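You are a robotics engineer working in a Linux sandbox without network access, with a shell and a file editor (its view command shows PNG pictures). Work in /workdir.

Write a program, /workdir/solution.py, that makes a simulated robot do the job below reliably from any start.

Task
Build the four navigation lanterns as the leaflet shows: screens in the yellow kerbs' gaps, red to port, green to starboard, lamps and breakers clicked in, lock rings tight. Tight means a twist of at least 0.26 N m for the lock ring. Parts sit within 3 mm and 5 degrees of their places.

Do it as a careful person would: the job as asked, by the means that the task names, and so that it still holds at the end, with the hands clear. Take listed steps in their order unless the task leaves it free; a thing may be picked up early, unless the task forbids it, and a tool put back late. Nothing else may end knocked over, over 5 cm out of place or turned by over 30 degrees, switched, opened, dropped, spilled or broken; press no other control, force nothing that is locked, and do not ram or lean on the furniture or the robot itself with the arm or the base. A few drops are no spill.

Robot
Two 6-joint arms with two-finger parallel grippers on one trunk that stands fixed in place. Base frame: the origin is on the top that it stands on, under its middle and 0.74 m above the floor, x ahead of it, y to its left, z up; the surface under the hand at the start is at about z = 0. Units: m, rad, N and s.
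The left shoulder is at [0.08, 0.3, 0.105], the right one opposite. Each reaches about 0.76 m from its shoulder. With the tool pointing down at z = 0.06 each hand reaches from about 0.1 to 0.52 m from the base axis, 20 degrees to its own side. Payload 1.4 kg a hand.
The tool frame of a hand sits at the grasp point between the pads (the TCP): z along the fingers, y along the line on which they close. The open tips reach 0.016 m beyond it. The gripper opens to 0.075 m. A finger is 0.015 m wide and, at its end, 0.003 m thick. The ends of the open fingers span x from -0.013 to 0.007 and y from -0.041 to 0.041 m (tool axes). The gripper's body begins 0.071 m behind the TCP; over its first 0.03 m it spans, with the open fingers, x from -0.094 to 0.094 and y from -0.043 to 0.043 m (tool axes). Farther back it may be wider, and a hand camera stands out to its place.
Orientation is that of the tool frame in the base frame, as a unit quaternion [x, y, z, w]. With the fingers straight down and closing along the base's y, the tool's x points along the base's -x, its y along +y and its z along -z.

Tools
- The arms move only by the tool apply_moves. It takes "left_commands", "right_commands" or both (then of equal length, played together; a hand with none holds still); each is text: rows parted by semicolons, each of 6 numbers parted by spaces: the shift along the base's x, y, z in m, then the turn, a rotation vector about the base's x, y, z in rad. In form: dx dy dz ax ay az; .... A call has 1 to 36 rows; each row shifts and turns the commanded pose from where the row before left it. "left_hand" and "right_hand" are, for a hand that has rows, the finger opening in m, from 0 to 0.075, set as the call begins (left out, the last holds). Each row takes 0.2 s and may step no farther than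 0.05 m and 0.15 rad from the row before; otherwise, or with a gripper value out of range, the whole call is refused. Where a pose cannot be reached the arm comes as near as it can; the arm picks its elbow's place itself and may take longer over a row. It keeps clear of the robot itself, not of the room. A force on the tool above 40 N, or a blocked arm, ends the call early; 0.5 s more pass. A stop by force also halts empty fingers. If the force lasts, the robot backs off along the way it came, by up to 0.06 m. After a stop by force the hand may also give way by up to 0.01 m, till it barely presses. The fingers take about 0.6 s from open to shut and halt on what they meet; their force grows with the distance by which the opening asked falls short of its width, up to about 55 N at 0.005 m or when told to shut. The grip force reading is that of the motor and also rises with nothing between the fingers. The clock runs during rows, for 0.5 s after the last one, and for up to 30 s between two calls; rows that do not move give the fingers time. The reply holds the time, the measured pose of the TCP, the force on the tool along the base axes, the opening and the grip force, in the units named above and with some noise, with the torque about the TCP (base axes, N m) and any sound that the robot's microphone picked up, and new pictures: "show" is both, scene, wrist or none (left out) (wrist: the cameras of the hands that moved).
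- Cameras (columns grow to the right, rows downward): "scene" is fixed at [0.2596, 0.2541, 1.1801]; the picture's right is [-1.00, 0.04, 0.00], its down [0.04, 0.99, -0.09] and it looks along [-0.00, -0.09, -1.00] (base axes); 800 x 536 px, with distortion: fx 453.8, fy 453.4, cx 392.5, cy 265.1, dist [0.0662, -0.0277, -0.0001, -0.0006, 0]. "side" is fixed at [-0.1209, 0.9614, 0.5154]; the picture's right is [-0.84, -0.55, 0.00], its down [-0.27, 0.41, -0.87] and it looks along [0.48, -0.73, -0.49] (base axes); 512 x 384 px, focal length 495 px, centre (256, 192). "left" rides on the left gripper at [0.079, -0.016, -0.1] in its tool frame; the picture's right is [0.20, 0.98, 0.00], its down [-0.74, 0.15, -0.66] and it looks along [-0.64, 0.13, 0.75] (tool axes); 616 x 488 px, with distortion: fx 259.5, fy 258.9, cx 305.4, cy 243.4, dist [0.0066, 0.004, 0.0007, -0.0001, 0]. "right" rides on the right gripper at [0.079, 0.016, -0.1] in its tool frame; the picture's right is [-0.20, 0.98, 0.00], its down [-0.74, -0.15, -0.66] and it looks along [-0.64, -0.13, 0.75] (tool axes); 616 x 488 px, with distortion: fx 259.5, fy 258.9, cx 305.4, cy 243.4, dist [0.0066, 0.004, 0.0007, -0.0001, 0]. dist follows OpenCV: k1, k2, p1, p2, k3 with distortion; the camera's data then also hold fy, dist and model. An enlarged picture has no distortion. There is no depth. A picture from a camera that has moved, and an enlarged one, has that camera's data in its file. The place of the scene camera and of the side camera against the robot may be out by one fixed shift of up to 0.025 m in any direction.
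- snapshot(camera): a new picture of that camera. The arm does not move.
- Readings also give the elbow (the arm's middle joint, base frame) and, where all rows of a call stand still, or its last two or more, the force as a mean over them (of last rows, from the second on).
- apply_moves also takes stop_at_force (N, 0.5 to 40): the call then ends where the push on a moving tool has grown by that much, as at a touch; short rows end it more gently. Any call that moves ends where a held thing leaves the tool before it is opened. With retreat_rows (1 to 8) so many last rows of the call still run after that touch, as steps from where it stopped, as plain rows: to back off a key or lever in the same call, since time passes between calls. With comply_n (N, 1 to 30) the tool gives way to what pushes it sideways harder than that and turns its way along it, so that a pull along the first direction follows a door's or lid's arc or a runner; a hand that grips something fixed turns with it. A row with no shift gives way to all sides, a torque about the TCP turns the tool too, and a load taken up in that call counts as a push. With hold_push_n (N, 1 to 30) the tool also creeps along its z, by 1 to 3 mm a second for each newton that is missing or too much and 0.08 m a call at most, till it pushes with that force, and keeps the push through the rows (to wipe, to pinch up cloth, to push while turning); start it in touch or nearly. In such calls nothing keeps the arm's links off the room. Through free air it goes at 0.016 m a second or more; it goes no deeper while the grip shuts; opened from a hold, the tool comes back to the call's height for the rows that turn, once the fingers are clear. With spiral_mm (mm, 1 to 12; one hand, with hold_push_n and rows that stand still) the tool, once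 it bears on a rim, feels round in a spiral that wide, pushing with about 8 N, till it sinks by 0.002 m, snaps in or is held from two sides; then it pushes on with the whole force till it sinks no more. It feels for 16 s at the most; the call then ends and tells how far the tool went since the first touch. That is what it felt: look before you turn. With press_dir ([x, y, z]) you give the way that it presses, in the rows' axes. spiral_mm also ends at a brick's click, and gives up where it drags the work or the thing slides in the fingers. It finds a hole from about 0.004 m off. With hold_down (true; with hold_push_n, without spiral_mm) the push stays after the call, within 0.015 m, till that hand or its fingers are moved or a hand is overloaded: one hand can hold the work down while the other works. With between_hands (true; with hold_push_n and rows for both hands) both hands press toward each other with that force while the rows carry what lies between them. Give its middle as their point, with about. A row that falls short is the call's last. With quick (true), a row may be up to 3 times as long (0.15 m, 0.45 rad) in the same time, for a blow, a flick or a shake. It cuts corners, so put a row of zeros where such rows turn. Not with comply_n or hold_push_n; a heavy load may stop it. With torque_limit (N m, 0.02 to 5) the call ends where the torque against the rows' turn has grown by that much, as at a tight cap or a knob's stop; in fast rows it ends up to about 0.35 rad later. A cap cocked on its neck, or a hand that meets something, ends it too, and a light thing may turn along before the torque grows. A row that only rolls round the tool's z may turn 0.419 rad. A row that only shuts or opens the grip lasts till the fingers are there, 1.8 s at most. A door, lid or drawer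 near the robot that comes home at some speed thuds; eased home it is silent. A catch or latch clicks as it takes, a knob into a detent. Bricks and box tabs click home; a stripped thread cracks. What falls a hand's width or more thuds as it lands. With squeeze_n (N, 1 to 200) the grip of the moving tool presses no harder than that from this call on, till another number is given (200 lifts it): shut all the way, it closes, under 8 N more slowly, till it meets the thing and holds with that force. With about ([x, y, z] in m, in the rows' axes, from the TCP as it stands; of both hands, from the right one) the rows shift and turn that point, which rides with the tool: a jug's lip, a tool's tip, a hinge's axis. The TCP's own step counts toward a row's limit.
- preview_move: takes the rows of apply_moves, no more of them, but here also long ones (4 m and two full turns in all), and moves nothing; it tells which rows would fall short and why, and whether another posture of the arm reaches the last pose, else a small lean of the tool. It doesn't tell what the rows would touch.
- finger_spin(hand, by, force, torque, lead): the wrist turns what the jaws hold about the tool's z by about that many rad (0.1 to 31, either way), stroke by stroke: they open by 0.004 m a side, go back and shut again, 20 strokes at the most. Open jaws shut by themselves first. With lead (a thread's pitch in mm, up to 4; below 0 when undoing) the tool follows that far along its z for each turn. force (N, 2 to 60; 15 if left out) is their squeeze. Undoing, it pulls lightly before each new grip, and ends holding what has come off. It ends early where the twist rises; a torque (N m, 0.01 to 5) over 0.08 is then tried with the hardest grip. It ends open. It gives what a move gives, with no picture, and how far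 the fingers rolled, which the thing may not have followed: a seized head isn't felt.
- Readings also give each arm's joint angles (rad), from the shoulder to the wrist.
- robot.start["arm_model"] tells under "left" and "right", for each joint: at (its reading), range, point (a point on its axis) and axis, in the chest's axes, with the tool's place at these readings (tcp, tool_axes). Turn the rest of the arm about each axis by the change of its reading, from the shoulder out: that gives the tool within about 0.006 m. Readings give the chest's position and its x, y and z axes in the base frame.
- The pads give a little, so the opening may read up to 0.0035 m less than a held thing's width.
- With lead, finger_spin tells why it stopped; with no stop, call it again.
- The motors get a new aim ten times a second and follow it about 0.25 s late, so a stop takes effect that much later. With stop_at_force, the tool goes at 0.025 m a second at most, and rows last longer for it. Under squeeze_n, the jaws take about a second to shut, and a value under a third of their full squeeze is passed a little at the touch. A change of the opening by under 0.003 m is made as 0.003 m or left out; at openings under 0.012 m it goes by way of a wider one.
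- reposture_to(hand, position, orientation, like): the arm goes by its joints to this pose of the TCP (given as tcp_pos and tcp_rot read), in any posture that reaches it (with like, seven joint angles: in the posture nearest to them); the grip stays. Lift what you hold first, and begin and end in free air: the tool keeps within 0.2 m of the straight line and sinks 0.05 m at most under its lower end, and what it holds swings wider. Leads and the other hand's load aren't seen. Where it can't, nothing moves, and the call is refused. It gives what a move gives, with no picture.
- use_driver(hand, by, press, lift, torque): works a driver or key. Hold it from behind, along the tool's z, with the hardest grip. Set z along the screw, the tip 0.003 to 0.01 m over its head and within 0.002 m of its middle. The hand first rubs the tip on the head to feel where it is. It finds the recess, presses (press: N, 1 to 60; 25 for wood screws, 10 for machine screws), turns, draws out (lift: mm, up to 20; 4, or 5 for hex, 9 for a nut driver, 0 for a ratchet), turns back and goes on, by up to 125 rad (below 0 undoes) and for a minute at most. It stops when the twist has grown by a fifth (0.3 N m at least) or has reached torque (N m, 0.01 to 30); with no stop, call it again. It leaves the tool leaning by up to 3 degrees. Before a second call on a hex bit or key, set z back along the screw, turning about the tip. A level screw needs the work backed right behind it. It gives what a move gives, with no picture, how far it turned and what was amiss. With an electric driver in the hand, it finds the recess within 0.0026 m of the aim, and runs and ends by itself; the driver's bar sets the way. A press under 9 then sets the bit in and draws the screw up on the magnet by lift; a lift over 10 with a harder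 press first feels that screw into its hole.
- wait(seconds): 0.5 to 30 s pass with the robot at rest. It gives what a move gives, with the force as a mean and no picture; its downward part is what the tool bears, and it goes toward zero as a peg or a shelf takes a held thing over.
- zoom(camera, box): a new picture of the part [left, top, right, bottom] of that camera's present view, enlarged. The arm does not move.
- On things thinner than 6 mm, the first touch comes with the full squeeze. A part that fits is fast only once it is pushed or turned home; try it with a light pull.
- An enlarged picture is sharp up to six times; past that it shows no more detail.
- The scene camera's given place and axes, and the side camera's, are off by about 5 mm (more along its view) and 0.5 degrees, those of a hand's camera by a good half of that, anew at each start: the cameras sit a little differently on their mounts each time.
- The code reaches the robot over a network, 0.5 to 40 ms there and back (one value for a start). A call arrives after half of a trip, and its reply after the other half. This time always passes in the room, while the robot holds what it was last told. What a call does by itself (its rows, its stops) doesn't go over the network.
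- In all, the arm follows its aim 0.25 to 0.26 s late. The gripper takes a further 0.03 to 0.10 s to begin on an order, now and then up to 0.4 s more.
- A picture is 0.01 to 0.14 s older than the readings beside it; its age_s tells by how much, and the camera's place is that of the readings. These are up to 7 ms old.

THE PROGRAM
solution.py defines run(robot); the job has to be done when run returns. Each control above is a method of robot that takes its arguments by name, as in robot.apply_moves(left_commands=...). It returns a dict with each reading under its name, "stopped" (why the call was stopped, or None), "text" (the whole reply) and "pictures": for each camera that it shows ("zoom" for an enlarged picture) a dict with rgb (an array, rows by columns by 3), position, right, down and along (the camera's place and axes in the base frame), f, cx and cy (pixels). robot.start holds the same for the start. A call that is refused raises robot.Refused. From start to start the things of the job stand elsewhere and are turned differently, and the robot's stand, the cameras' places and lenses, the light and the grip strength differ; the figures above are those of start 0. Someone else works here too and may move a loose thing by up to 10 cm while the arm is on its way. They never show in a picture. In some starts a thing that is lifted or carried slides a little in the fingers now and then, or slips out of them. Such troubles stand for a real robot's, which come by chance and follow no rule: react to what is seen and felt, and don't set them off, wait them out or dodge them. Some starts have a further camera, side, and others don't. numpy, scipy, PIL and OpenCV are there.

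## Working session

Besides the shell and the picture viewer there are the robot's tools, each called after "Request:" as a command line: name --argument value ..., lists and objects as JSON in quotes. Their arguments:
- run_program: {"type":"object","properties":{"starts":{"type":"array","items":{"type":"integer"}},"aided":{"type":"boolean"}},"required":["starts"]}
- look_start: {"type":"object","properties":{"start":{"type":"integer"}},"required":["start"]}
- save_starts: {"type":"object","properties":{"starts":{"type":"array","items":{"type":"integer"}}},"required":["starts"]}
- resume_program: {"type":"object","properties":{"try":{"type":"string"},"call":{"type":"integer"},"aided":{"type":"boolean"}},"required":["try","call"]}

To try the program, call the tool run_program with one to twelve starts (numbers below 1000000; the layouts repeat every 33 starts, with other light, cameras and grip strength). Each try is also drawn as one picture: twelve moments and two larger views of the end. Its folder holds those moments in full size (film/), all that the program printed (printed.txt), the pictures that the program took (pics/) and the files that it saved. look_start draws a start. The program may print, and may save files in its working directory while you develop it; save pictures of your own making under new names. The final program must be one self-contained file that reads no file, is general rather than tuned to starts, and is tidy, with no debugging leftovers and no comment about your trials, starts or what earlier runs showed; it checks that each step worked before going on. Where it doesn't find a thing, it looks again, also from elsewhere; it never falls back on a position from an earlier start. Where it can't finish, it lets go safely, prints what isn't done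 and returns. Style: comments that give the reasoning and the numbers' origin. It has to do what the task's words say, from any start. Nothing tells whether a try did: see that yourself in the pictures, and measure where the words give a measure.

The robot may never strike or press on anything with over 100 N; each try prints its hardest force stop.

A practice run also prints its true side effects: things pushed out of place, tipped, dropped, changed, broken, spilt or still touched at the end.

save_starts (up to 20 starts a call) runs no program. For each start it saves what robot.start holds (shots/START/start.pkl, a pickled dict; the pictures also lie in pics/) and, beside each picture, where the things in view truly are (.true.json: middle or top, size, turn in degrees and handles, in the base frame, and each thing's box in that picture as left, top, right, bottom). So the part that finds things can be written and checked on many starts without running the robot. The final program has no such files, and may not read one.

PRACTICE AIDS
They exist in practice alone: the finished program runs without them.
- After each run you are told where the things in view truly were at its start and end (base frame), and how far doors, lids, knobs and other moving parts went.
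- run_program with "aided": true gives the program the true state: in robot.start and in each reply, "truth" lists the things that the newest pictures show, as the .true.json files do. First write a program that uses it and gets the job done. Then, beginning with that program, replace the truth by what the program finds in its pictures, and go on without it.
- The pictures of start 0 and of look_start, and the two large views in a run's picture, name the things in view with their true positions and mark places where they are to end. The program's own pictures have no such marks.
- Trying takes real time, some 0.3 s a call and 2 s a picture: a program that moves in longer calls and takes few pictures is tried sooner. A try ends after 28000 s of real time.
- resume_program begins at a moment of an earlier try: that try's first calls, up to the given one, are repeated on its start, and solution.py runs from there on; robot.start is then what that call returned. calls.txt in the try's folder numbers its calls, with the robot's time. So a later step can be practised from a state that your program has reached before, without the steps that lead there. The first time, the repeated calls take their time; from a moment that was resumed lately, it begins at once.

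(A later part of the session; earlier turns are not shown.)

```bash
cd /workdir && wc -l src/* && cat src/i_job.py
```

```text
   195 src/a_base.py
   378 src/b_vision.py
   124 src/c_models.py
   300 src/d_arm.py
   368 src/e_plan.py
   214 src/f_bench.py
   394 src/g_survey.py
   271 src/h_hands.py
   367 src/i_job.py
  2611 total

# ------------------------------------------------------------------------------------------------------- the job

STATIONS = ('port', 'masthead', 'stern', 'starboard')


class Seat:
    """Where a part belongs. Heights are those of the part's underside over the bench, in mm.

    It comes down from `clear`, can hang up on some `rims`, comes to rest at `rests`, and is pressed or screwed on from
    there to `home`. It passes the first rim best a little `aside`, along its own x.
    """

    def __init__(self, station, kind, colour, clear, rims, rests, home, x=0.0, heading=0.0, aside=0.0):
        self.station, self.kind, self.colour = station, kind, colour
        self.on_bar = shift(x, STATION_Y[station], rests * MM) @ turn(2, heading)
        self.rise, self.sink, self.aside = (clear - rests) * MM, (rests - home) * MM, aside * MM
        self.rims = (np.array(rims) - rests) * MM
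        self.part, self.snapped, self.done = None, False, False
        self.arm = self.tool = None  # the arm that put the part in, and its pose then
        self.turned, self.higher = 0.0, 2 * MM  # how far a lock ring has been screwed on, and how high it is held

    def __str__(self):
        return f'{STATIONS[self.station]} {self.kind.name}'


def leaflet_steps():
    """The leaflet's five steps, each with its four seats from port to starboard."""
    stations, facing = range(4), KERBS[:, 0] + np.pi
    return [[Seat(k, LAMPS, 'white', 50, [41.2], 28, 26) for k in stations],
            [Seat(k, SCREENS[sort], colour, 75, [41.2], 35.8, 35.8, heading=facing[k], aside=0.8 if sort == 1 else 0.2)
             for k, sort, colour in zip(stations, (0, 1, 2, 0), ('black', 'blue', 'grey', 'black'))],
            # A lens has most play round a screen when it is aimed toward the screen's middle.
            [Seat(k, LENSES, colour, 79, [71.8, 41.2], 35.8, 35.8, heading=facing[k], aside=aside)
             for k, colour, aside in zip(stations, ('red', 'clear', 'clear', 'green'), (0.4, 4, 0.6, 0.4))],
            [Seat(k, RINGS, 'black', 93, [75], 33, 29) for k in stations],
            [Seat(k, BREAKERS, colour, 40, [29.9], 23.4, 22.4, x=HOLDER_X)
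             for k, colour in enumerate(('purple', 'red', 'orange', 'purple'))]]


class Job:
    # Each try is aimed this far along the hand's camera's line of sight, where a picture tells least.
    AIMS = np.array([0, -1.2, 1.2, 0, -2.5, 2.5]) * MM
    THREAD_PITCH, THREAD = 2 * MM, 4 * np.pi  # a ring is home after two turns
    # A free-running ring reads up to 0.18 N m from the joints' friction, so this reading means 0.37 N m or more.
    TIGHT = 0.55

    def __init__(self, robot):
        self.rig, self.bench = Rig(robot), Bench()
        self.arms = left, right = [Arm(self.rig, side) for side in FOOT]
        left.other, right.other = right, left
        self.survey = Survey(self.rig, self.bench, self.arms)
        self.hands = Hands(self.arms, self.bench, self.survey)
        self.steps = leaflet_steps()
        self.seats = [seat for step in self.steps for seat in step]

    def prepare(self):
        for arm in self.arms:
            arm.swing([np.r_[arm.joints()[0], FOLDED], arm.parked])  # back and up, over everything
        self.survey.find_bar()
        for arm in self.arms:  # as far aside as the room allows, now that it is known
            for q in map(arm.turned_out, (1.0, 0.8, 0.6)):
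                if self.bench.has_room(arm, q) and self.bench.try_swing(arm, q):
                    break
        if self.survey.find_bar() < 0.6:
            raise Trouble('the scene camera does not show the bar')
        for arm in self.arms:
            self.bench.try_swing(arm.other, arm.other.parked)
            self.bench.calibrate(arm)
        self.survey.search(len(self.seats))

    def build(self):
        """Works through the steps, and once more for what is left over: by then the bench is emptier."""
        for number, step in [*enumerate(self.steps)] * 2:
            for _, seat in itertools.product(range(6), step):
                # Nothing goes on a lantern that lacks an earlier part; the breakers stand apart.
                ready = seat.kind is BREAKERS or number == 0 or self.steps[number - 1][seat.station].done
                if ready and not seat.done:
                    self.attempt(seat)

    def attempt(self, seat):
        if DEBUG: print(f'== {seat} t={self.rig.readings["clock"]:.0f} cpu={time.process_time():.0f}')
        self.rig.snapped = seat.snapped
        try:
            if seat.part is None:
                self.bring(seat)
            if seat.kind is RINGS:
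                self.screw(seat)
            elif seat.sink:
                self.click(seat)
            seat.done = True
        except (Trouble, ValueError) as trouble:  # the latter where a picture or a posture defies the geometry
            if DEBUG and not isinstance(trouble, Trouble): print('SUM', traceback.format_exc())
            print(f'{seat}: {trouble}')
            seat.snapped = self.rig.snapped
            self.clear_hands()
            if len(self.survey.sure_parts()) < len(self.seats):
                self.survey.search(len(self.seats))

    def clear_hands(self):
        """Lifts the hands off the work and sets down what they hold."""
        for arm, first in itertools.product(self.arms, (True, False, False, False)):
            try:
                if not arm.still_holds() and arm.opening == 0:
                    arm.follow([arm.tool()])
                    arm.set_fingers(free_opening(arm.read('gripper_width')))
                if first and arm.tool()[2, 3] < 0.1:
                    arm.lift(min(0.1 - arm.tool()[2, 3], 0.06))
                if arm.still_holds():
                    self.hands.put_aside(arm)
            except Trouble as trouble:
                print(trouble)

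    def bring(self, seat):
        """Fetches the handiest part of the right sort, by way of other grips if need be, and puts it in its seat."""
        goal = Place(self.bench.bar @ seat.on_bar, seat.rise, on_bar=True)
        for _ in range(5):
            self.survey.check()
            routes = {part: self.hands.route(part, goal) for part in self.bench.loose(seat.kind, seat.colour)}
            if not routes:
                raise Trouble('the part is not to be seen')
            part = min(routes, key=lambda part: cost_of(routes[part]) + 20 * (part.score <= SURE))
            if not np.isfinite(cost_of(routes[part])):
                part = min(routes, key=lambda part: part.tried)
                part.tried += 1
                self.hands.free(part)
                continue
            transfer = routes[part][0]
            if DEBUG: route_note(part, routes[part])
            arm = self.hands.pick(part, transfer)
            if transfer.end is goal:
                return self.insert(arm, seat)
            self.hands.set_down(arm, transfer.end.pose @ part.kind.symmetries)
        raise Trouble('the part does not come within reach')

    def insert(self, arm, seat):
        """Puts the held part into its seat. Where that fails, it is lifted, measured and aimed anew."""
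        pose, part = self.bench.bar @ seat.on_bar, arm.held.part
        self.hands.carry_over(arm, pose @ part.kind.symmetries, seat.rise, True)
        for along in self.AIMS:
            self.hands.measure_hold(arm)
            self.rig.snapped = False
            T = self.hands.tool_for(arm, pose)
            T = shift(*along * unit(T[:2, 0])) @ T
            if DEBUG: T = shift(*test_offset(seat)) @ T
            T = self.lower(arm, T, seat)
            if T is not None and self.held_in_seat(arm, seat):
                width, seat.arm, seat.tool = arm.held.width, arm, T
                self.hands.release(arm, nearest_alike(part.kind, pose, T @ arm.held.pose), seat.rise)
                part.built = True
                if self.sits(arm, part):
                    seat.part = part
                    return
                self.hands.grasp(arm, part, T, seat.rise, width, free_opening(width))
            arm.lift(seat.rise + pose[2, 3] - (arm.tool() @ arm.held.pose)[2, 3])
        raise Trouble('the part does not go in')

    def lower(self, arm, T, seat):
        """Lowers the held part past each rim toward the tool pose T. Gives the pose it ends at, or None."""
        pose = self.bench.bar @ seat.on_bar
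        aside = shift(*seat.aside * pose[:2, 0])
        at = aside @ raised(T, seat.rise)
        arm.settle(at, 1 * MM, tries=1)
        self.bench.sight_bar(arm)
        arm.settle(at, 0.4 * MM)
        if DEBUG: print('   over', s6(step_between(at, arm.tool())))
        for rim in [*seat.rims, 2 * MM]:
            for stop in (aside @ raised(T, rim + above) for above in (16 * MM, 9 * MM, 3.5 * MM)):
                if rim in seat.rims and at[2, 3] - stop[2, 3] > 4 * MM and arm.height_over(at) < arm.MOST_LAG:
                    arm.glide(at, stop)
                    at = stop
            # 5 mm beyond a rim the soft arm pushes with under 3 N, too little to tip a part in the fingers.
            goal = aside @ raised(T, rim - 5 * MM)
            arm.follow(line_between(at, goal, 2.5 * MM), pause=1)
            if DEBUG: print('   down', round(rim / MM - 5, 1), s6(step_between(T, arm.tool())))
            if arm.height_over(goal) > 2.2 * MM and arm.height_over(T) > 2.7 * MM:
                if not self.feel_way(arm, goal, seat):
                    return None
                if rim < 0.02:  # this rim guides the part right into its seat
                    T = shift(*arm.tool()[:2, 3] - goal[:2, 3]) @ T
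            at, aside = goal, np.eye(4)
        return T if arm.height_over(T) < 3.2 * MM else None

    @staticmethod
    def feel_way(arm, T, seat):
        """Slides a part that hangs on a rim over T round and round, pressing lightly, until it drops in.

        It begins to slide at a sideways push of about 1 N, and then 2 mm farther out for each newton more. The push
        grows so slowly that the spiral's turns lie closer together than a seat is wide. A screen is twisted, too.
        """
        T = raised(T, arm.height_over(T))
        axis = shift(*(T @ arm.held.pose)[:3, 3])
        for first in range(0, 4 if seat.kind is BREAKERS else 8, 2):
            turns = first + np.arange(1, 17) / 8
            twists = 2.5 * DEG * (seat.kind in SCREENS) * np.sin(2 * np.pi * turns * 1.6)
            push = (0.75 + 0.15 * turns) * np.exp(2j * np.pi * turns)
            arm.push([*axis @ turn(2, twists) @ inv(axis) @ T, T, T],
                     [*np.c_[push.real, push.imag, np.full(16, -1.7)], -2.5 * UP, -3 * UP])
            if DEBUG: print('   feel', first, s6(step_between(T, arm.tool())))
            if arm.height_over(T) < -2.5 * MM:
                return True
        return False

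    def held_in_seat(self, arm, seat):
        """Whether the part is down in its seat; on a rim it may have slid or tipped in the fingers instead."""
        self.bench.sight_bar(arm)
        self.hands.measure_hold(arm)
        stands, pose = arm.tool() @ arm.held.pose, self.bench.bar @ seat.on_bar
        if DEBUG: print('   in seat', s6(step_between(nearest_alike(arm.held.part.kind, pose, stands), stands)))
        high = carry(stands, arm.held.shape.middle)[2] - carry(pose, arm.held.shape.middle)[2]
        foot = min(carry(stands, [(0, 0, 0), (0, 0, arm.held.shape.height)]), key=lambda end: end[2])
        aside = (foot - pose[:3, 3]) @ arm.tool()[:3, 1]  # across the line of sight, where a picture tells most
        return high < 3.5 * MM and abs(aside) < (1.8 if seat.kind is BREAKERS else 3) * MM

    def sits(self, arm, part):
        """Whether a part on the bar is seen in its place."""
        for _ in range(2):
            view = arm.look(padded(part.shape, part.pose, 1.3))
            arm.cover_hand(view)
            hidden = lambda P: self.bench.hides(P, part)
            _, pixels = best_shift(view, part.shape, part.pose, 5 * MM, hidden)
            aside = slid(view, part.pose, pixels, part.middle(), False)
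            fits = [fit_closely(view, part.shape, start, shift(*part.middle()),
                                [1.5 * MM, 1.5 * MM, 3 * MM, 2 * DEG, 2 * DEG, 6 * DEG], hidden, part.pose)
                    for start in (part.pose, raised(part.pose, 5 * MM), aside)]
            fit = max(fits, key=lambda fit: fit.support - 0.05 * (fit is fits[1]))
            if DEBUG: note('seated', view, part.shape, fit, part.pose, hidden, more=[round(f.support, 2) for f in fits])
            moved = np.linalg.norm(carry(fit.pose, part.shape.middle) - part.middle())
            spin = 0 if part.kind.round else step_between(part.pose, fit.pose)[5]
            # The edges of an empty holder alone give a breaker's fit up to 0.5.
            farthest, most_spin = (2.7, 4) if part.kind in SCREENS else (3.2, 10)  # the others' seats leave no play
            if (fit.support > (0.58 if part.kind is BREAKERS else POOR_FIT) and moved < farthest * MM
                    and abs(spin) < most_spin * DEG):
                return True
            self.bench.sight_bar(arm)
        return False

    def best_press(self, seat):
        """The arm and the tool pose for pressing on a part's top: upright, and as near as may be to where a hand is."""
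        top = raised(self.bench.bar @ seat.on_bar, seat.part.shape.height)
        turned = [T for lean in (0, 15, -15) for T in top @ SPINS @ turn(1, lean * DEG) @ DOWN]
        tools, options = np.array([tips_on(T, top[:3, 3]) for T in [seat.tool, *turned]]), []
        for arm in self.arms:
            away = np.array([np.linalg.norm(step_between(arm.tool(), T)[3:]) for T in tools])
            costs = (grip_costs(arm, tools, 4 * MM, 0.02, self.bench.obstacles(seat.part), True)
                     + ((np.pi - lean_of(tools)) / (8 * DEG)) ** 2
                     + 2 * (arm is not seat.arm) + 1.5 * (away > 4 * DEG) + 0.3 * away)
            if seat.kind is BREAKERS:  # the two tips should stand side by side along its narrow top
                costs += 4 * (tools[:, :3, 1] @ top[:3, 0]) ** 2
            options.append((costs.min(), arm, tools[costs.argmin()]))
        cost, arm, T = min(options, key=lambda option: option[0])
        if not np.isfinite(cost):
            raise Trouble('no arm can press the part in')
        return arm, T

    def click(self, seat):
        """Presses a lamp or a breaker home with the fingers' tips, harder and harder until it snaps."""
        if not self.rig.snapped:
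            arm, T = self.best_press(seat)
            if not 5 * MM < arm.height_over(T) < 0.05 or np.linalg.norm(step_between(arm.tool(), T)[[0, 1, 3, 4, 5]]
                                                                       / [0.03, 0.03, 0.07, 0.07, 0.07]) > 1:
                self.hands.travel(arm, T, 0.02)
                self.bench.sight_bar(arm)
            arm.set_fingers(4 * MM, 200)
            arm.settle(raised(T, 8 * MM), 0.6 * MM)
            arm.follow([raised(T, 5 * MM), raised(T, 2 * MM), T])
            force, slid_off = 0, False
            # They snap at 16 to 26 N, and the robot stops by itself at 40 N.
            while not (self.rig.snapped or slid_off) and force < 44 and arm.read('ft_force')[2] < 32:
                force, before = max(force + 4, 12), force
                arm.push([T] * 4, -np.outer(np.linspace(before, force, 5)[1:], UP))
                slid_off = np.linalg.norm(step_between(T, arm.tool())[:3]) > 7 * MM
                if DEBUG: print('   press', force, s6(step_between(T, arm.tool())), arm.read('ft_force'))
            arm.push([T] * 4, -np.outer(np.linspace(force, 0, 5)[1:], UP))
            arm.lift(0.02)
            if not self.rig.snapped:
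                arm.shunned.append(T)
                self.take_stock(arm, seat)
                raise Trouble('the part does not click in')
        seat.part.pose = raised(seat.part.pose, -seat.sink)

    def take_stock(self, arm, seat):
        """After a failure at a seat: forgets its part if that is no longer there."""
        arm.set_fingers(FULLY_OPEN / 2)
        if not self.sits(arm, seat.part):
            self.bench.forget(seat.part)
            seat.part = None

    def best_stroke(self, seat):
        """The arm, the grip and the first and last heading of the longest clockwise stroke round a ring."""
        grips, obstacles = RINGS.grips.pose[:5], self.bench.obstacles(seat.part)
        tools, options = (self.bench.bar @ seat.on_bar @ SPINS)[None] @ grips[:, None], []
        for arm in self.arms:
            low, high = (grip_costs(arm, tools, 0.07, rise, obstacles, True) for rise in (5 * MM, seat.rise))
            for half in (4, 3, 2, 1):  # in steps of 15 degrees
                costs = np.max([high] + [np.roll(low, k, axis=1) for k in range(-half, half + 1)], axis=0) + 16 / half
                grip, middle = np.unravel_index(costs.argmin(), costs.shape)
                options.append((costs.min() + 2 * (arm is not seat.arm), arm, grips[grip],
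                                (middle + half) * 15 * DEG, (middle - half) * 15 * DEG))
        cost, *stroke = min(options, key=lambda option: option[0])
        if DEBUG: print('   stroke', round(cost, 1), stroke[0].side, round(180 - lean_of(stroke[1]) / DEG), np.array(stroke[2:]) / DEG)
        if not np.isfinite(cost):
            raise Trouble('no arm can turn the ring')
        return stroke

    def screw(self, seat):
        """Screws a lock ring down, stroke by stroke, until the twist shows it tight."""
        arm, grip, first, last = self.best_stroke(seat)

        def tool_at(heading, lower=0.0):
            sunk = min(seat.turned / (2 * np.pi) * self.THREAD_PITCH, seat.sink)
            return raised(self.bench.bar @ seat.on_bar, seat.higher - sunk - lower) @ turn(2, heading) @ grip

        def turn_to(start, end, lower):
            arm.follow([tool_at(a, lower) for a in np.linspace(start, end, 2 + int(abs(end - start) / 0.125))[1:]])

        heading = (first + last) / 2
        self.hands.travel(arm, tool_at(heading), seat.rise, 0.07)
        self.bench.sight_bar(arm)
        if arm.descend(tool_at(heading), seat.rise) > 5 * MM:
            raise Trouble('the fingers came down on something')
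        twist, stiff, squeeze, limit = 0.0, 0.0, 24, seat.turned + 1.75 * self.THREAD
        while twist < self.TIGHT and seat.turned < limit:
            turn_to(heading, first, 0)
            heading, slipped = first, 0.0
            found = arm.set_fingers(0, squeeze)
            if abs(found - RINGS.grips.width[0]) > 4 * MM:
                raise Trouble('the fingers missed the ring')
            while twist < self.TIGHT and heading > last + 1e-3 and slipped < 20 * DEG:
                # The twist rises within 10 degrees, and fingers that slip much farther would walk off the ring.
                step = min(20 * DEG if stiff < 0.25 else 4 * DEG, heading - last)
                turn_to(heading, heading - step, 2 * MM)
                heading, seat.turned, twist = heading - step, seat.turned + step, arm.read('moment')[2]
                slipped, stiff = slipped + step * (twist > 0.25), max(twist, stiff - 0.03)
                if DEBUG: print(f'   turn {seat.turned / DEG:.0f} {twist:.2f}', s6(step_between(tool_at(heading), arm.tool())), arm.read('ft_force'), found)
            squeeze += 8 * (slipped >= 20 * DEG)
            arm.follow([arm.tool()])
            arm.set_fingers(0.07)
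            if stiff > 0.3 and seat.turned < self.THREAD - 100 * DEG and seat.higher < 6 * MM:
                twist, stiff, squeeze, seat.higher = 0.0, 0.0, 24, seat.higher + 2.5 * MM  # the fingers rub on the foot
        turn_to(heading, (first + last) / 2, 0)
        arm.lift(seat.rise)
        if twist < self.TIGHT:
            raise Trouble('the ring does not take the thread')
        seat.part.pose = raised(self.bench.bar @ seat.on_bar, -seat.sink)
        self.sits(arm, seat.part)

    def leave(self):
        self.clear_hands()
        for arm in self.arms:
            self.bench.try_swing(arm, arm.parked)


def run(robot):
    job = Job(robot)
    if DEBUG: JOB.append(job)
    try:
        job.prepare()
        if DEBUG: dump(job)
        job.build()
    except (Trouble, ValueError) as trouble:
        if DEBUG: print('SUM', traceback.format_exc())
        print(f'Giving up: {trouble}')
    if job.bench.bar is not None:
        job.leave()
    undone = [str(seat) for seat in job.seats if not seat.done]
    print(f'Not done: {", ".join(undone)}.' if undone else 'All four lanterns are built.')
```

```bash
cd /workdir && cat src/h_hands.py
```

```text
# ------------------------------------------------------------------------------------------------------ handling

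LOOK_RISE = 0.035  # from this far over its grip, the hand's camera sees a part clear of the fingers
LEAST_RISE = 0.016  # where the arm can't go that high


def nearest_alike(kind, pose, like):
    """Of the poses in which a part looks as it does at `pose`, the one turned least from `like`."""
    if kind.round:
        return pose @ turn(2, heading_of(pose[:3, :3].T @ like[:3, 0]))
    return max(pose @ kind.symmetries, key=lambda T: np.trace(T[:3, :3].T @ like[:3, :3]))


def padded(shape, pose, factor):
    """A shape's outline points, spread out round its middle."""
    return carry(pose, shape.middle + (shape.hull - shape.middle) * factor)


def tips_on(tool, point):
    """The pose, turned like `tool`, at which the shut fingers' lowest edge, or their flat end, is on a point."""
    ends = np.array([(FINGER_FRONT, 0, FINGER[0, 0]), (FINGER[0, 1], 0, FINGER[0, 0])])
    heights = carry(tool, ends)[:, 2]
    touching = ends[heights.argmin()] if np.ptp(heights) > MM else ends.mean(axis=0)
    return shift(*point - carry(tool, touching)) @ tool


class Hands:
    """Picks parts up and puts them down. A part that is held is not among the bench's."""

    def __init__(self, arms, bench, survey):
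        self.arms, self.bench, self.survey = arms, bench, survey

    def travel(self, arm, T, rise, opening=None):
        """Takes the tool by a free way to a height over a pose, with the other arm folded away to its own side."""
        if not self.bench.try_swing(arm.other, arm.other.parked):
            raise Trouble(f'the {arm.other.side} arm is in the way')
        if opening not in (None, arm.opening):  # first, since the robot judges a way by the fingers as they are
            arm.set_fingers(opening)
        arm.rest = np.zeros(6)
        over, at = arm.joints_for(np.array([raised(T, rise), T]))
        try:
            if not slack_of(np.array([over, at])).min() > -1 * DEG:
                raise NoWay(f'the {arm.side} arm does not reach that far')
            self.bench.swing(arm, over, [np.clip(at, JOINT_LOW, JOINT_HIGH)])
        except Trouble:
            arm.shunned.append(T)
            raise

    def place_of(self, part, obstacles):
        """Where a part lies, rated for its usual grips and, if these are awkward there, for the best odd ones too."""
        kind = part.kind
        toppled = kind is not LAMPS and lean_of(part.pose) > 30 * DEG
        start = Place(part.pose, LOOK_RISE).rate(kind, kind.grips, self.arms, obstacles)
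        for rise, good_enough in ((LOOK_RISE, 0 if toppled else 3), (LEAST_RISE, 20)):
            if start.costs.min() > good_enough:
                odd = Place(part.pose, rise).rate(kind, kind.odd_grips, self.arms, obstacles)
                righting = toppled & (odd.costs < 20) & (np.abs(lean_of(odd.tools) - 135 * DEG) < 8 * DEG)
                chosen = np.union1d(odd.costs.argsort(axis=1)[:, :20], righting.nonzero()[1])
                grips = np.r_[kind.grips, kind.odd_grips[chosen]].view(np.recarray)
                start = Place(part.pose, rise).rate(kind, grips, self.arms, obstacles)
        return start

    def route(self, part, goal):
        """The transfers that bring a part to a place, setting it down on the way where it has to be."""
        kind, obstacles = part.kind, self.bench.obstacles(part)
        start = self.place_of(part, obstacles)
        grips = start.grips
        route, relays = [Transfer(start, goal.rate(kind, grips, self.arms, obstacles))], []
        if not np.isfinite(start.costs.min() + goal.costs.min()):
            return route
        upright = [rest for rest in kind.rests if rest[2, 2] > 0.9]
        lying = [rest for rest in kind.rests if abs(rest[2, 2]) < 0.9]
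        spots = self.bench.free_spots(part, self.arms[0])
        # A part that stands is the easier to take again, and stays where it is put.
        for batch, rests in ((spots, upright), (spots[:8], lying), (spots[8:], lying)):
            if cost_of(route) < (2 if rests is upright else 4) * Transfer.EFFORT * len(route):
                break
            for spot, rest in itertools.product(batch, rests):
                spins = SPINS[:1] if kind.round and rests is upright else SPINS[::2]
                relays += [Place(T, LOOK_RISE).rate(kind, grips, self.arms, obstacles) for T in spot @ spins @ rest]
            route = cheapest_route(start, goal, relays)
        return route

    def locate(self, arm, part):
        """Corrects a resting part's pose by a close picture."""
        view = arm.look(padded(part.shape, part.pose, 1.3))
        arm.cover_hand(view)
        for other in self.bench.parts:
            ranges = [np.linalg.norm(one.middle() - view.pose[:3, 3]) for one in (other, part)]
            if 0.04 < ranges[0] < ranges[1] - 0.015:
                view.cover(carry(other.pose, other.shape.hull))
        spins = (0,) if part.kind.round and abs(part.pose[2, 2]) > 0.9 else np.array([0, -12, 12]) * DEG
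        fit = fit_resting(view, part.shape, part.pose, spins, lambda P: self.bench.hides(P, part))
        if DEBUG: note('locate', view, part.shape, fit, part.pose)
        if fit.support < POOR_FIT or fit.count < 25:
            self.bench.forget(part)
            self.survey.identify(arm, part.middle())
            raise Trouble(f'the {part} is not where it was')
        part.pose, part.score = nearest_alike(part.kind, fit.pose, part.pose), 1.0

    def pick(self, part, transfer):
        arm, rise = self.arms[transfer.arm], transfer.start.rise
        grip = inv(part.pose) @ transfer.takes
        tools = np.array([transfer.takes, raised(transfer.takes, rise)])
        roomy = robot_gap(arm, *body_balls(arm, arm.joints_for(tools), tools, FULLY_OPEN)).min() > 0.025
        self.travel(arm, transfer.takes, rise, FULLY_OPEN if roomy else transfer.grip.opening)  # wide ones hide least
        self.locate(arm, part)
        T = part.pose @ grip
        way = arm.joints_for(np.array([raised(T, rise), T]))
        if not slack_of(way).min() > -1 * DEG:
            raise NoWay(f'the {part} lies beyond the reach of that grip')
        arm.shunned.append(T)  # till the grip has worked
        if not arm.may_swing(np.clip(way, JOINT_LOW, JOINT_HIGH)):
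            raise NoWay(f'the {part} lies too close to the robot for that grip')
        self.grasp(arm, part, T, rise, transfer.grip.width, transfer.grip.opening)
        arm.lift(rise)
        arm.shunned.pop()
        return arm

    def grasp(self, arm, part, T, rise, width, opening):
        """Comes down to the tool pose T and shuts the fingers on a part."""
        self.bench.forget(part)
        left = arm.descend(T, rise, opening=opening)
        if DEBUG: print('   at grip', s6(step_between(T, arm.tool())))
        if left > 5 * MM:
            raise Trouble(f'the fingers came down on something at the {part}')
        found = arm.set_fingers(0, part.kind.squeeze)
        if DEBUG: print(f'   gripped {found / MM:.1f} of {width / MM:.1f}', arm.read('finger_force'))
        if not width - 5 * MM < found < width + 3 * MM:
            arm.set_fingers(free_opening(max(width, found)))
            raise Trouble(f'the fingers missed the {part}')
        if part.kind is LAMPS and abs(part.pose[2, 2]) < 0.5:  # one that lay askew has swung square to the fingers
            pads, skew = shift(*carry(T, PAD)), wrap(4 * (heading_of(T[:3, 1]) - heading_of(part.pose[:3, 2]))) / 4
            part.pose = pads @ turn(2, skew) @ inv(pads) @ part.pose
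        pose = inv(arm.tool()) @ part.pose
        pose[1, 3] = (inv(T) @ part.pose)[1, 3]  # the fingers centre what they take
        arm.held, part.built = Hold(part, pose, found), False

    def measure_hold(self, arm):
        """Corrects the held part's pose in the fingers by a close picture; it may have slid and turned there."""
        hold = arm.held
        if not arm.still_holds():
            raise Trouble(f'the {hold.part} slipped out of the fingers')
        view = arm.look(padded(hold.shape, arm.tool() @ hold.pose, 1.3))
        to_tool, pads, expected = inv(view.tool), view.tool @ shift(*PAD), view.tool @ hold.pose
        upright = pads @ turn(1, np.arctan2(-pads[2, 0], -pads[2, 2]))  # a part slides up or down, if at all

        def hidden(P):
            return in_fingers(carry(to_tool, P), view.opening, 0.7 * MM) | self.bench.hides(P)

        def fit_from(start, about):
            return fit_closely(view, hold.shape, start, upright,
                               [1.5 * MM, 0.5 * MM, 2.5 * MM, 1.5 * DEG, 4 * DEG, 3 * DEG], hidden, about)

        # A picture tells little along its line of sight, so one fit built on another would drift along it.
        best = fit_from(expected, view.tool @ hold.taken)
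        merit = best.support + 0.05
        for angle in (0, -12, 12, -25, 25):
            if best.support < GOOD_FIT + 0.1 * (angle == 0):
                T = pads @ turn(1, angle * DEG) @ inv(pads) @ expected
                T = slid(view, T, best_shift(view, hold.shape, T, 12 * MM, hidden)[1], pads[:3, 3], False)
                fit = fit_from(T, T)
                if fit.support - 0.15 * (angle != 0) > max(merit, 0.35):  # a turn is rare, and needs clear evidence
                    best, merit, hold.taken = fit, fit.support - 0.15 * (angle != 0), to_tool @ T
        if DEBUG: note('hold', view, hold.shape, best, expected, hidden, frame=pads)
        if best.support > 0.35:
            hold.pose = to_tool @ best.pose

    def tool_for(self, arm, pose):
        """The tool's pose, close to its present turn, that puts the held part at `pose`."""
        return nearest_alike(arm.held.part.kind, pose, arm.tool() @ arm.held.pose) @ inv(arm.held.pose)

    def carry_over(self, arm, poses, rise, on_bar, extra=0.0):
        """Takes the held part over the handiest of some poses, each with an `extra` cost; gives that pose."""
        for _ in range(4):
            tools = poses @ inv(arm.held.pose)
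            costs = extra + grip_costs(arm, tools, free_opening(arm.held.width, 7 * MM), rise, self.bench.obstacles(),
                                       on_bar, lenient=True)
            best = np.unravel_index(costs.argmin(), costs.shape)
            if not np.isfinite(costs[best]):
                break
            try:
                self.travel(arm, tools[best], rise)
                return poses[best]
            except NoWay as trouble:
                print(trouble)
        raise Trouble(f'the {arm.held.part} is not held in a way that lets it be put there')

    def release(self, arm, pose, rise):
        """Lets go of a part that has come to rest. The load comes off first, or the soft arm would spring down."""
        part = arm.held.part
        arm.follow([arm.tool()])
        arm.set_fingers(free_opening(arm.held.width))
        arm.held, part.pose, part.score = None, pose, 1.0
        self.bench.parts.append(part)
        arm.lift(rise)

    def set_down(self, arm, poses, extra=0.0):
        """Stands the held part on the bench in the handiest of some poses."""
        pose = self.carry_over(arm, poses, LOOK_RISE, False, extra)
        self.measure_hold(arm)
        T = self.tool_for(arm, pose)
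        left = arm.descend(raised(T, -2 * MM), LOOK_RISE)
        if DEBUG: print('   set down', s6(step_between(T, arm.tool())))
        if left > 10 * MM:
            arm.shunned.append(T)
            raise Trouble(f'something lies where the {arm.held.part} was to go')
        self.release(arm, T @ arm.held.pose, LOOK_RISE)

    def put_aside(self, arm):
        """Sets the held part down wherever the arm best can: at rest if it may be, else just as it is held."""
        hold, kind = arm.held, arm.held.part.kind
        rests = kind.rests + [resting(hold.shape, DOWN @ hold.pose)]
        poses = np.array(self.bench.free_spots(hold.part, arm))[:, None, None] @ SPINS[:, None] @ np.array(rests)
        order = 0.1 * np.arange(len(poses))[:, None, None]
        self.set_down(arm, poses, np.r_[[4 - 4 * rest[2, 2] for rest in kind.rests], 15] + order)

    def free(self, part):
        """Makes a part that no hand can take easier to get at: moves a neighbour away, or else rakes a ring in."""
        apart = lambda pose: np.linalg.norm(pose[:3, 3] - part.middle())
        for other in sorted(self.bench.loose(), key=lambda other: apart(other.pose))[:5]:
            if (other is not part and other.kind is not BREAKERS and apart(other.pose) < 0.18
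                    and np.isfinite(self.place_of(part, self.bench.obstacles(part, other)).costs.min())):
                for spot in [spot for spot in self.bench.free_spots(other, self.arms[0]) if apart(spot) > 0.2][:2]:
                    route = self.route(other, Place(spot @ other.kind.rests[0], LOOK_RISE))
                    if np.isfinite(cost_of(route)):
                        return self.set_down(self.pick(other, route[0]), route[0].end.pose @ other.kind.symmetries)
        if part.kind is not RINGS:
            raise Trouble('no arm can bring the part there')
        arm, stroke = self.best_rake(part)
        self.travel(arm, stroke[0], LEAST_RISE, 0.0)
        self.locate(arm, part)
        self.rake(part, *self.best_rake(part, arm))

    def best_rake(self, part, arm=None):
        """The arm and the tool's poses with which the shut fingers, their tips in a ring, draw it to a better place.

        Rolled by a right angle the hand has its camera aside, so it can lean farther out than it can for a grip. At
        the very end of the reach the tips stop short of the ring's middle, and the fingers lie on its near wall.
        An `arm` that is already over the ring keeps its roll.
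        """
        obstacles, options = self.bench.obstacles(part), []
        arms, rolls = ([arm], -np.sign(arm.joints()[5:]) * np.pi / 2) if arm else (self.arms, (-np.pi / 2, np.pi / 2))
        for heading, length in itertools.product(np.arange(0, 360, 20) * DEG, (0.08, 0.13, 0.18)):
            way = np.linspace(0, length, 7)[:, None] * [np.cos(heading), np.sin(heading), 0]
            if min(obstacle.distance(part.middle() + way[1:]).min() for obstacle in obstacles) < RING.radius + 8 * MM:
                continue
            end = Place(shift(*way[-1]) @ part.pose, LOOK_RISE)
            there = end.rate(RINGS, RINGS.grips, self.arms, obstacles).costs.min()
            for one, roll, short in itertools.product(arms, rolls, (0, 9, 18)):
                out = (part.middle() + way - one.stand()[:3, 3]) * [1, 1, 0]
                points = part.middle() + way - short * MM * unit(out) + (0.3 * short - 2) * MM * UP
                tools = turn(2, heading_of(out))[:, None] @ turn(1, -np.arange(10, 67, 4) * DEG) @ DOWN @ turn(2, roll)
                tools[..., :3, 3] = points[:, None] - FINGER[0, 0] * tools[..., :3, 2]
                costs = grip_costs(one, tools, 0.0, LEAST_RISE, obstacles, False, lenient=one is arm)
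                cost = costs.min(axis=1).max() + min(there, 40 * np.linalg.norm(out[-1])) + 10 * length + short / 4
                options.append((cost, one, tools[np.arange(len(tools)), costs.argmin(axis=1)]))
        cost, *best = min(options, key=lambda option: option[0], default=[np.inf])
        if DEBUG and np.isfinite(cost): print('   rake', round(cost, 1), best[0].side, best[1][[0, -1], :3, 3].ravel() / MM, 180 - lean_of(best[1]) / DEG, best[0].joints_for(best[1][0]) / DEG)
        if not np.isfinite(cost):
            raise Trouble('no arm reaches the ring')
        return best

    def rake(self, part, arm, stroke):
        self.bench.forget(part)
        stroke = raised(stroke, -2 * MM)  # so that the fingers bear on the ring with a newton or so
        if arm.descend(stroke[0], LEAST_RISE) < 10 * MM:
            arm.follow([T for a, b in zip(stroke, stroke[1:]) for T in line_between(a, b, 6 * MM)], pause=1)
        arm.lift(LOOK_RISE)
        self.survey.search(len(self.survey.sure_parts()) + 1)
```

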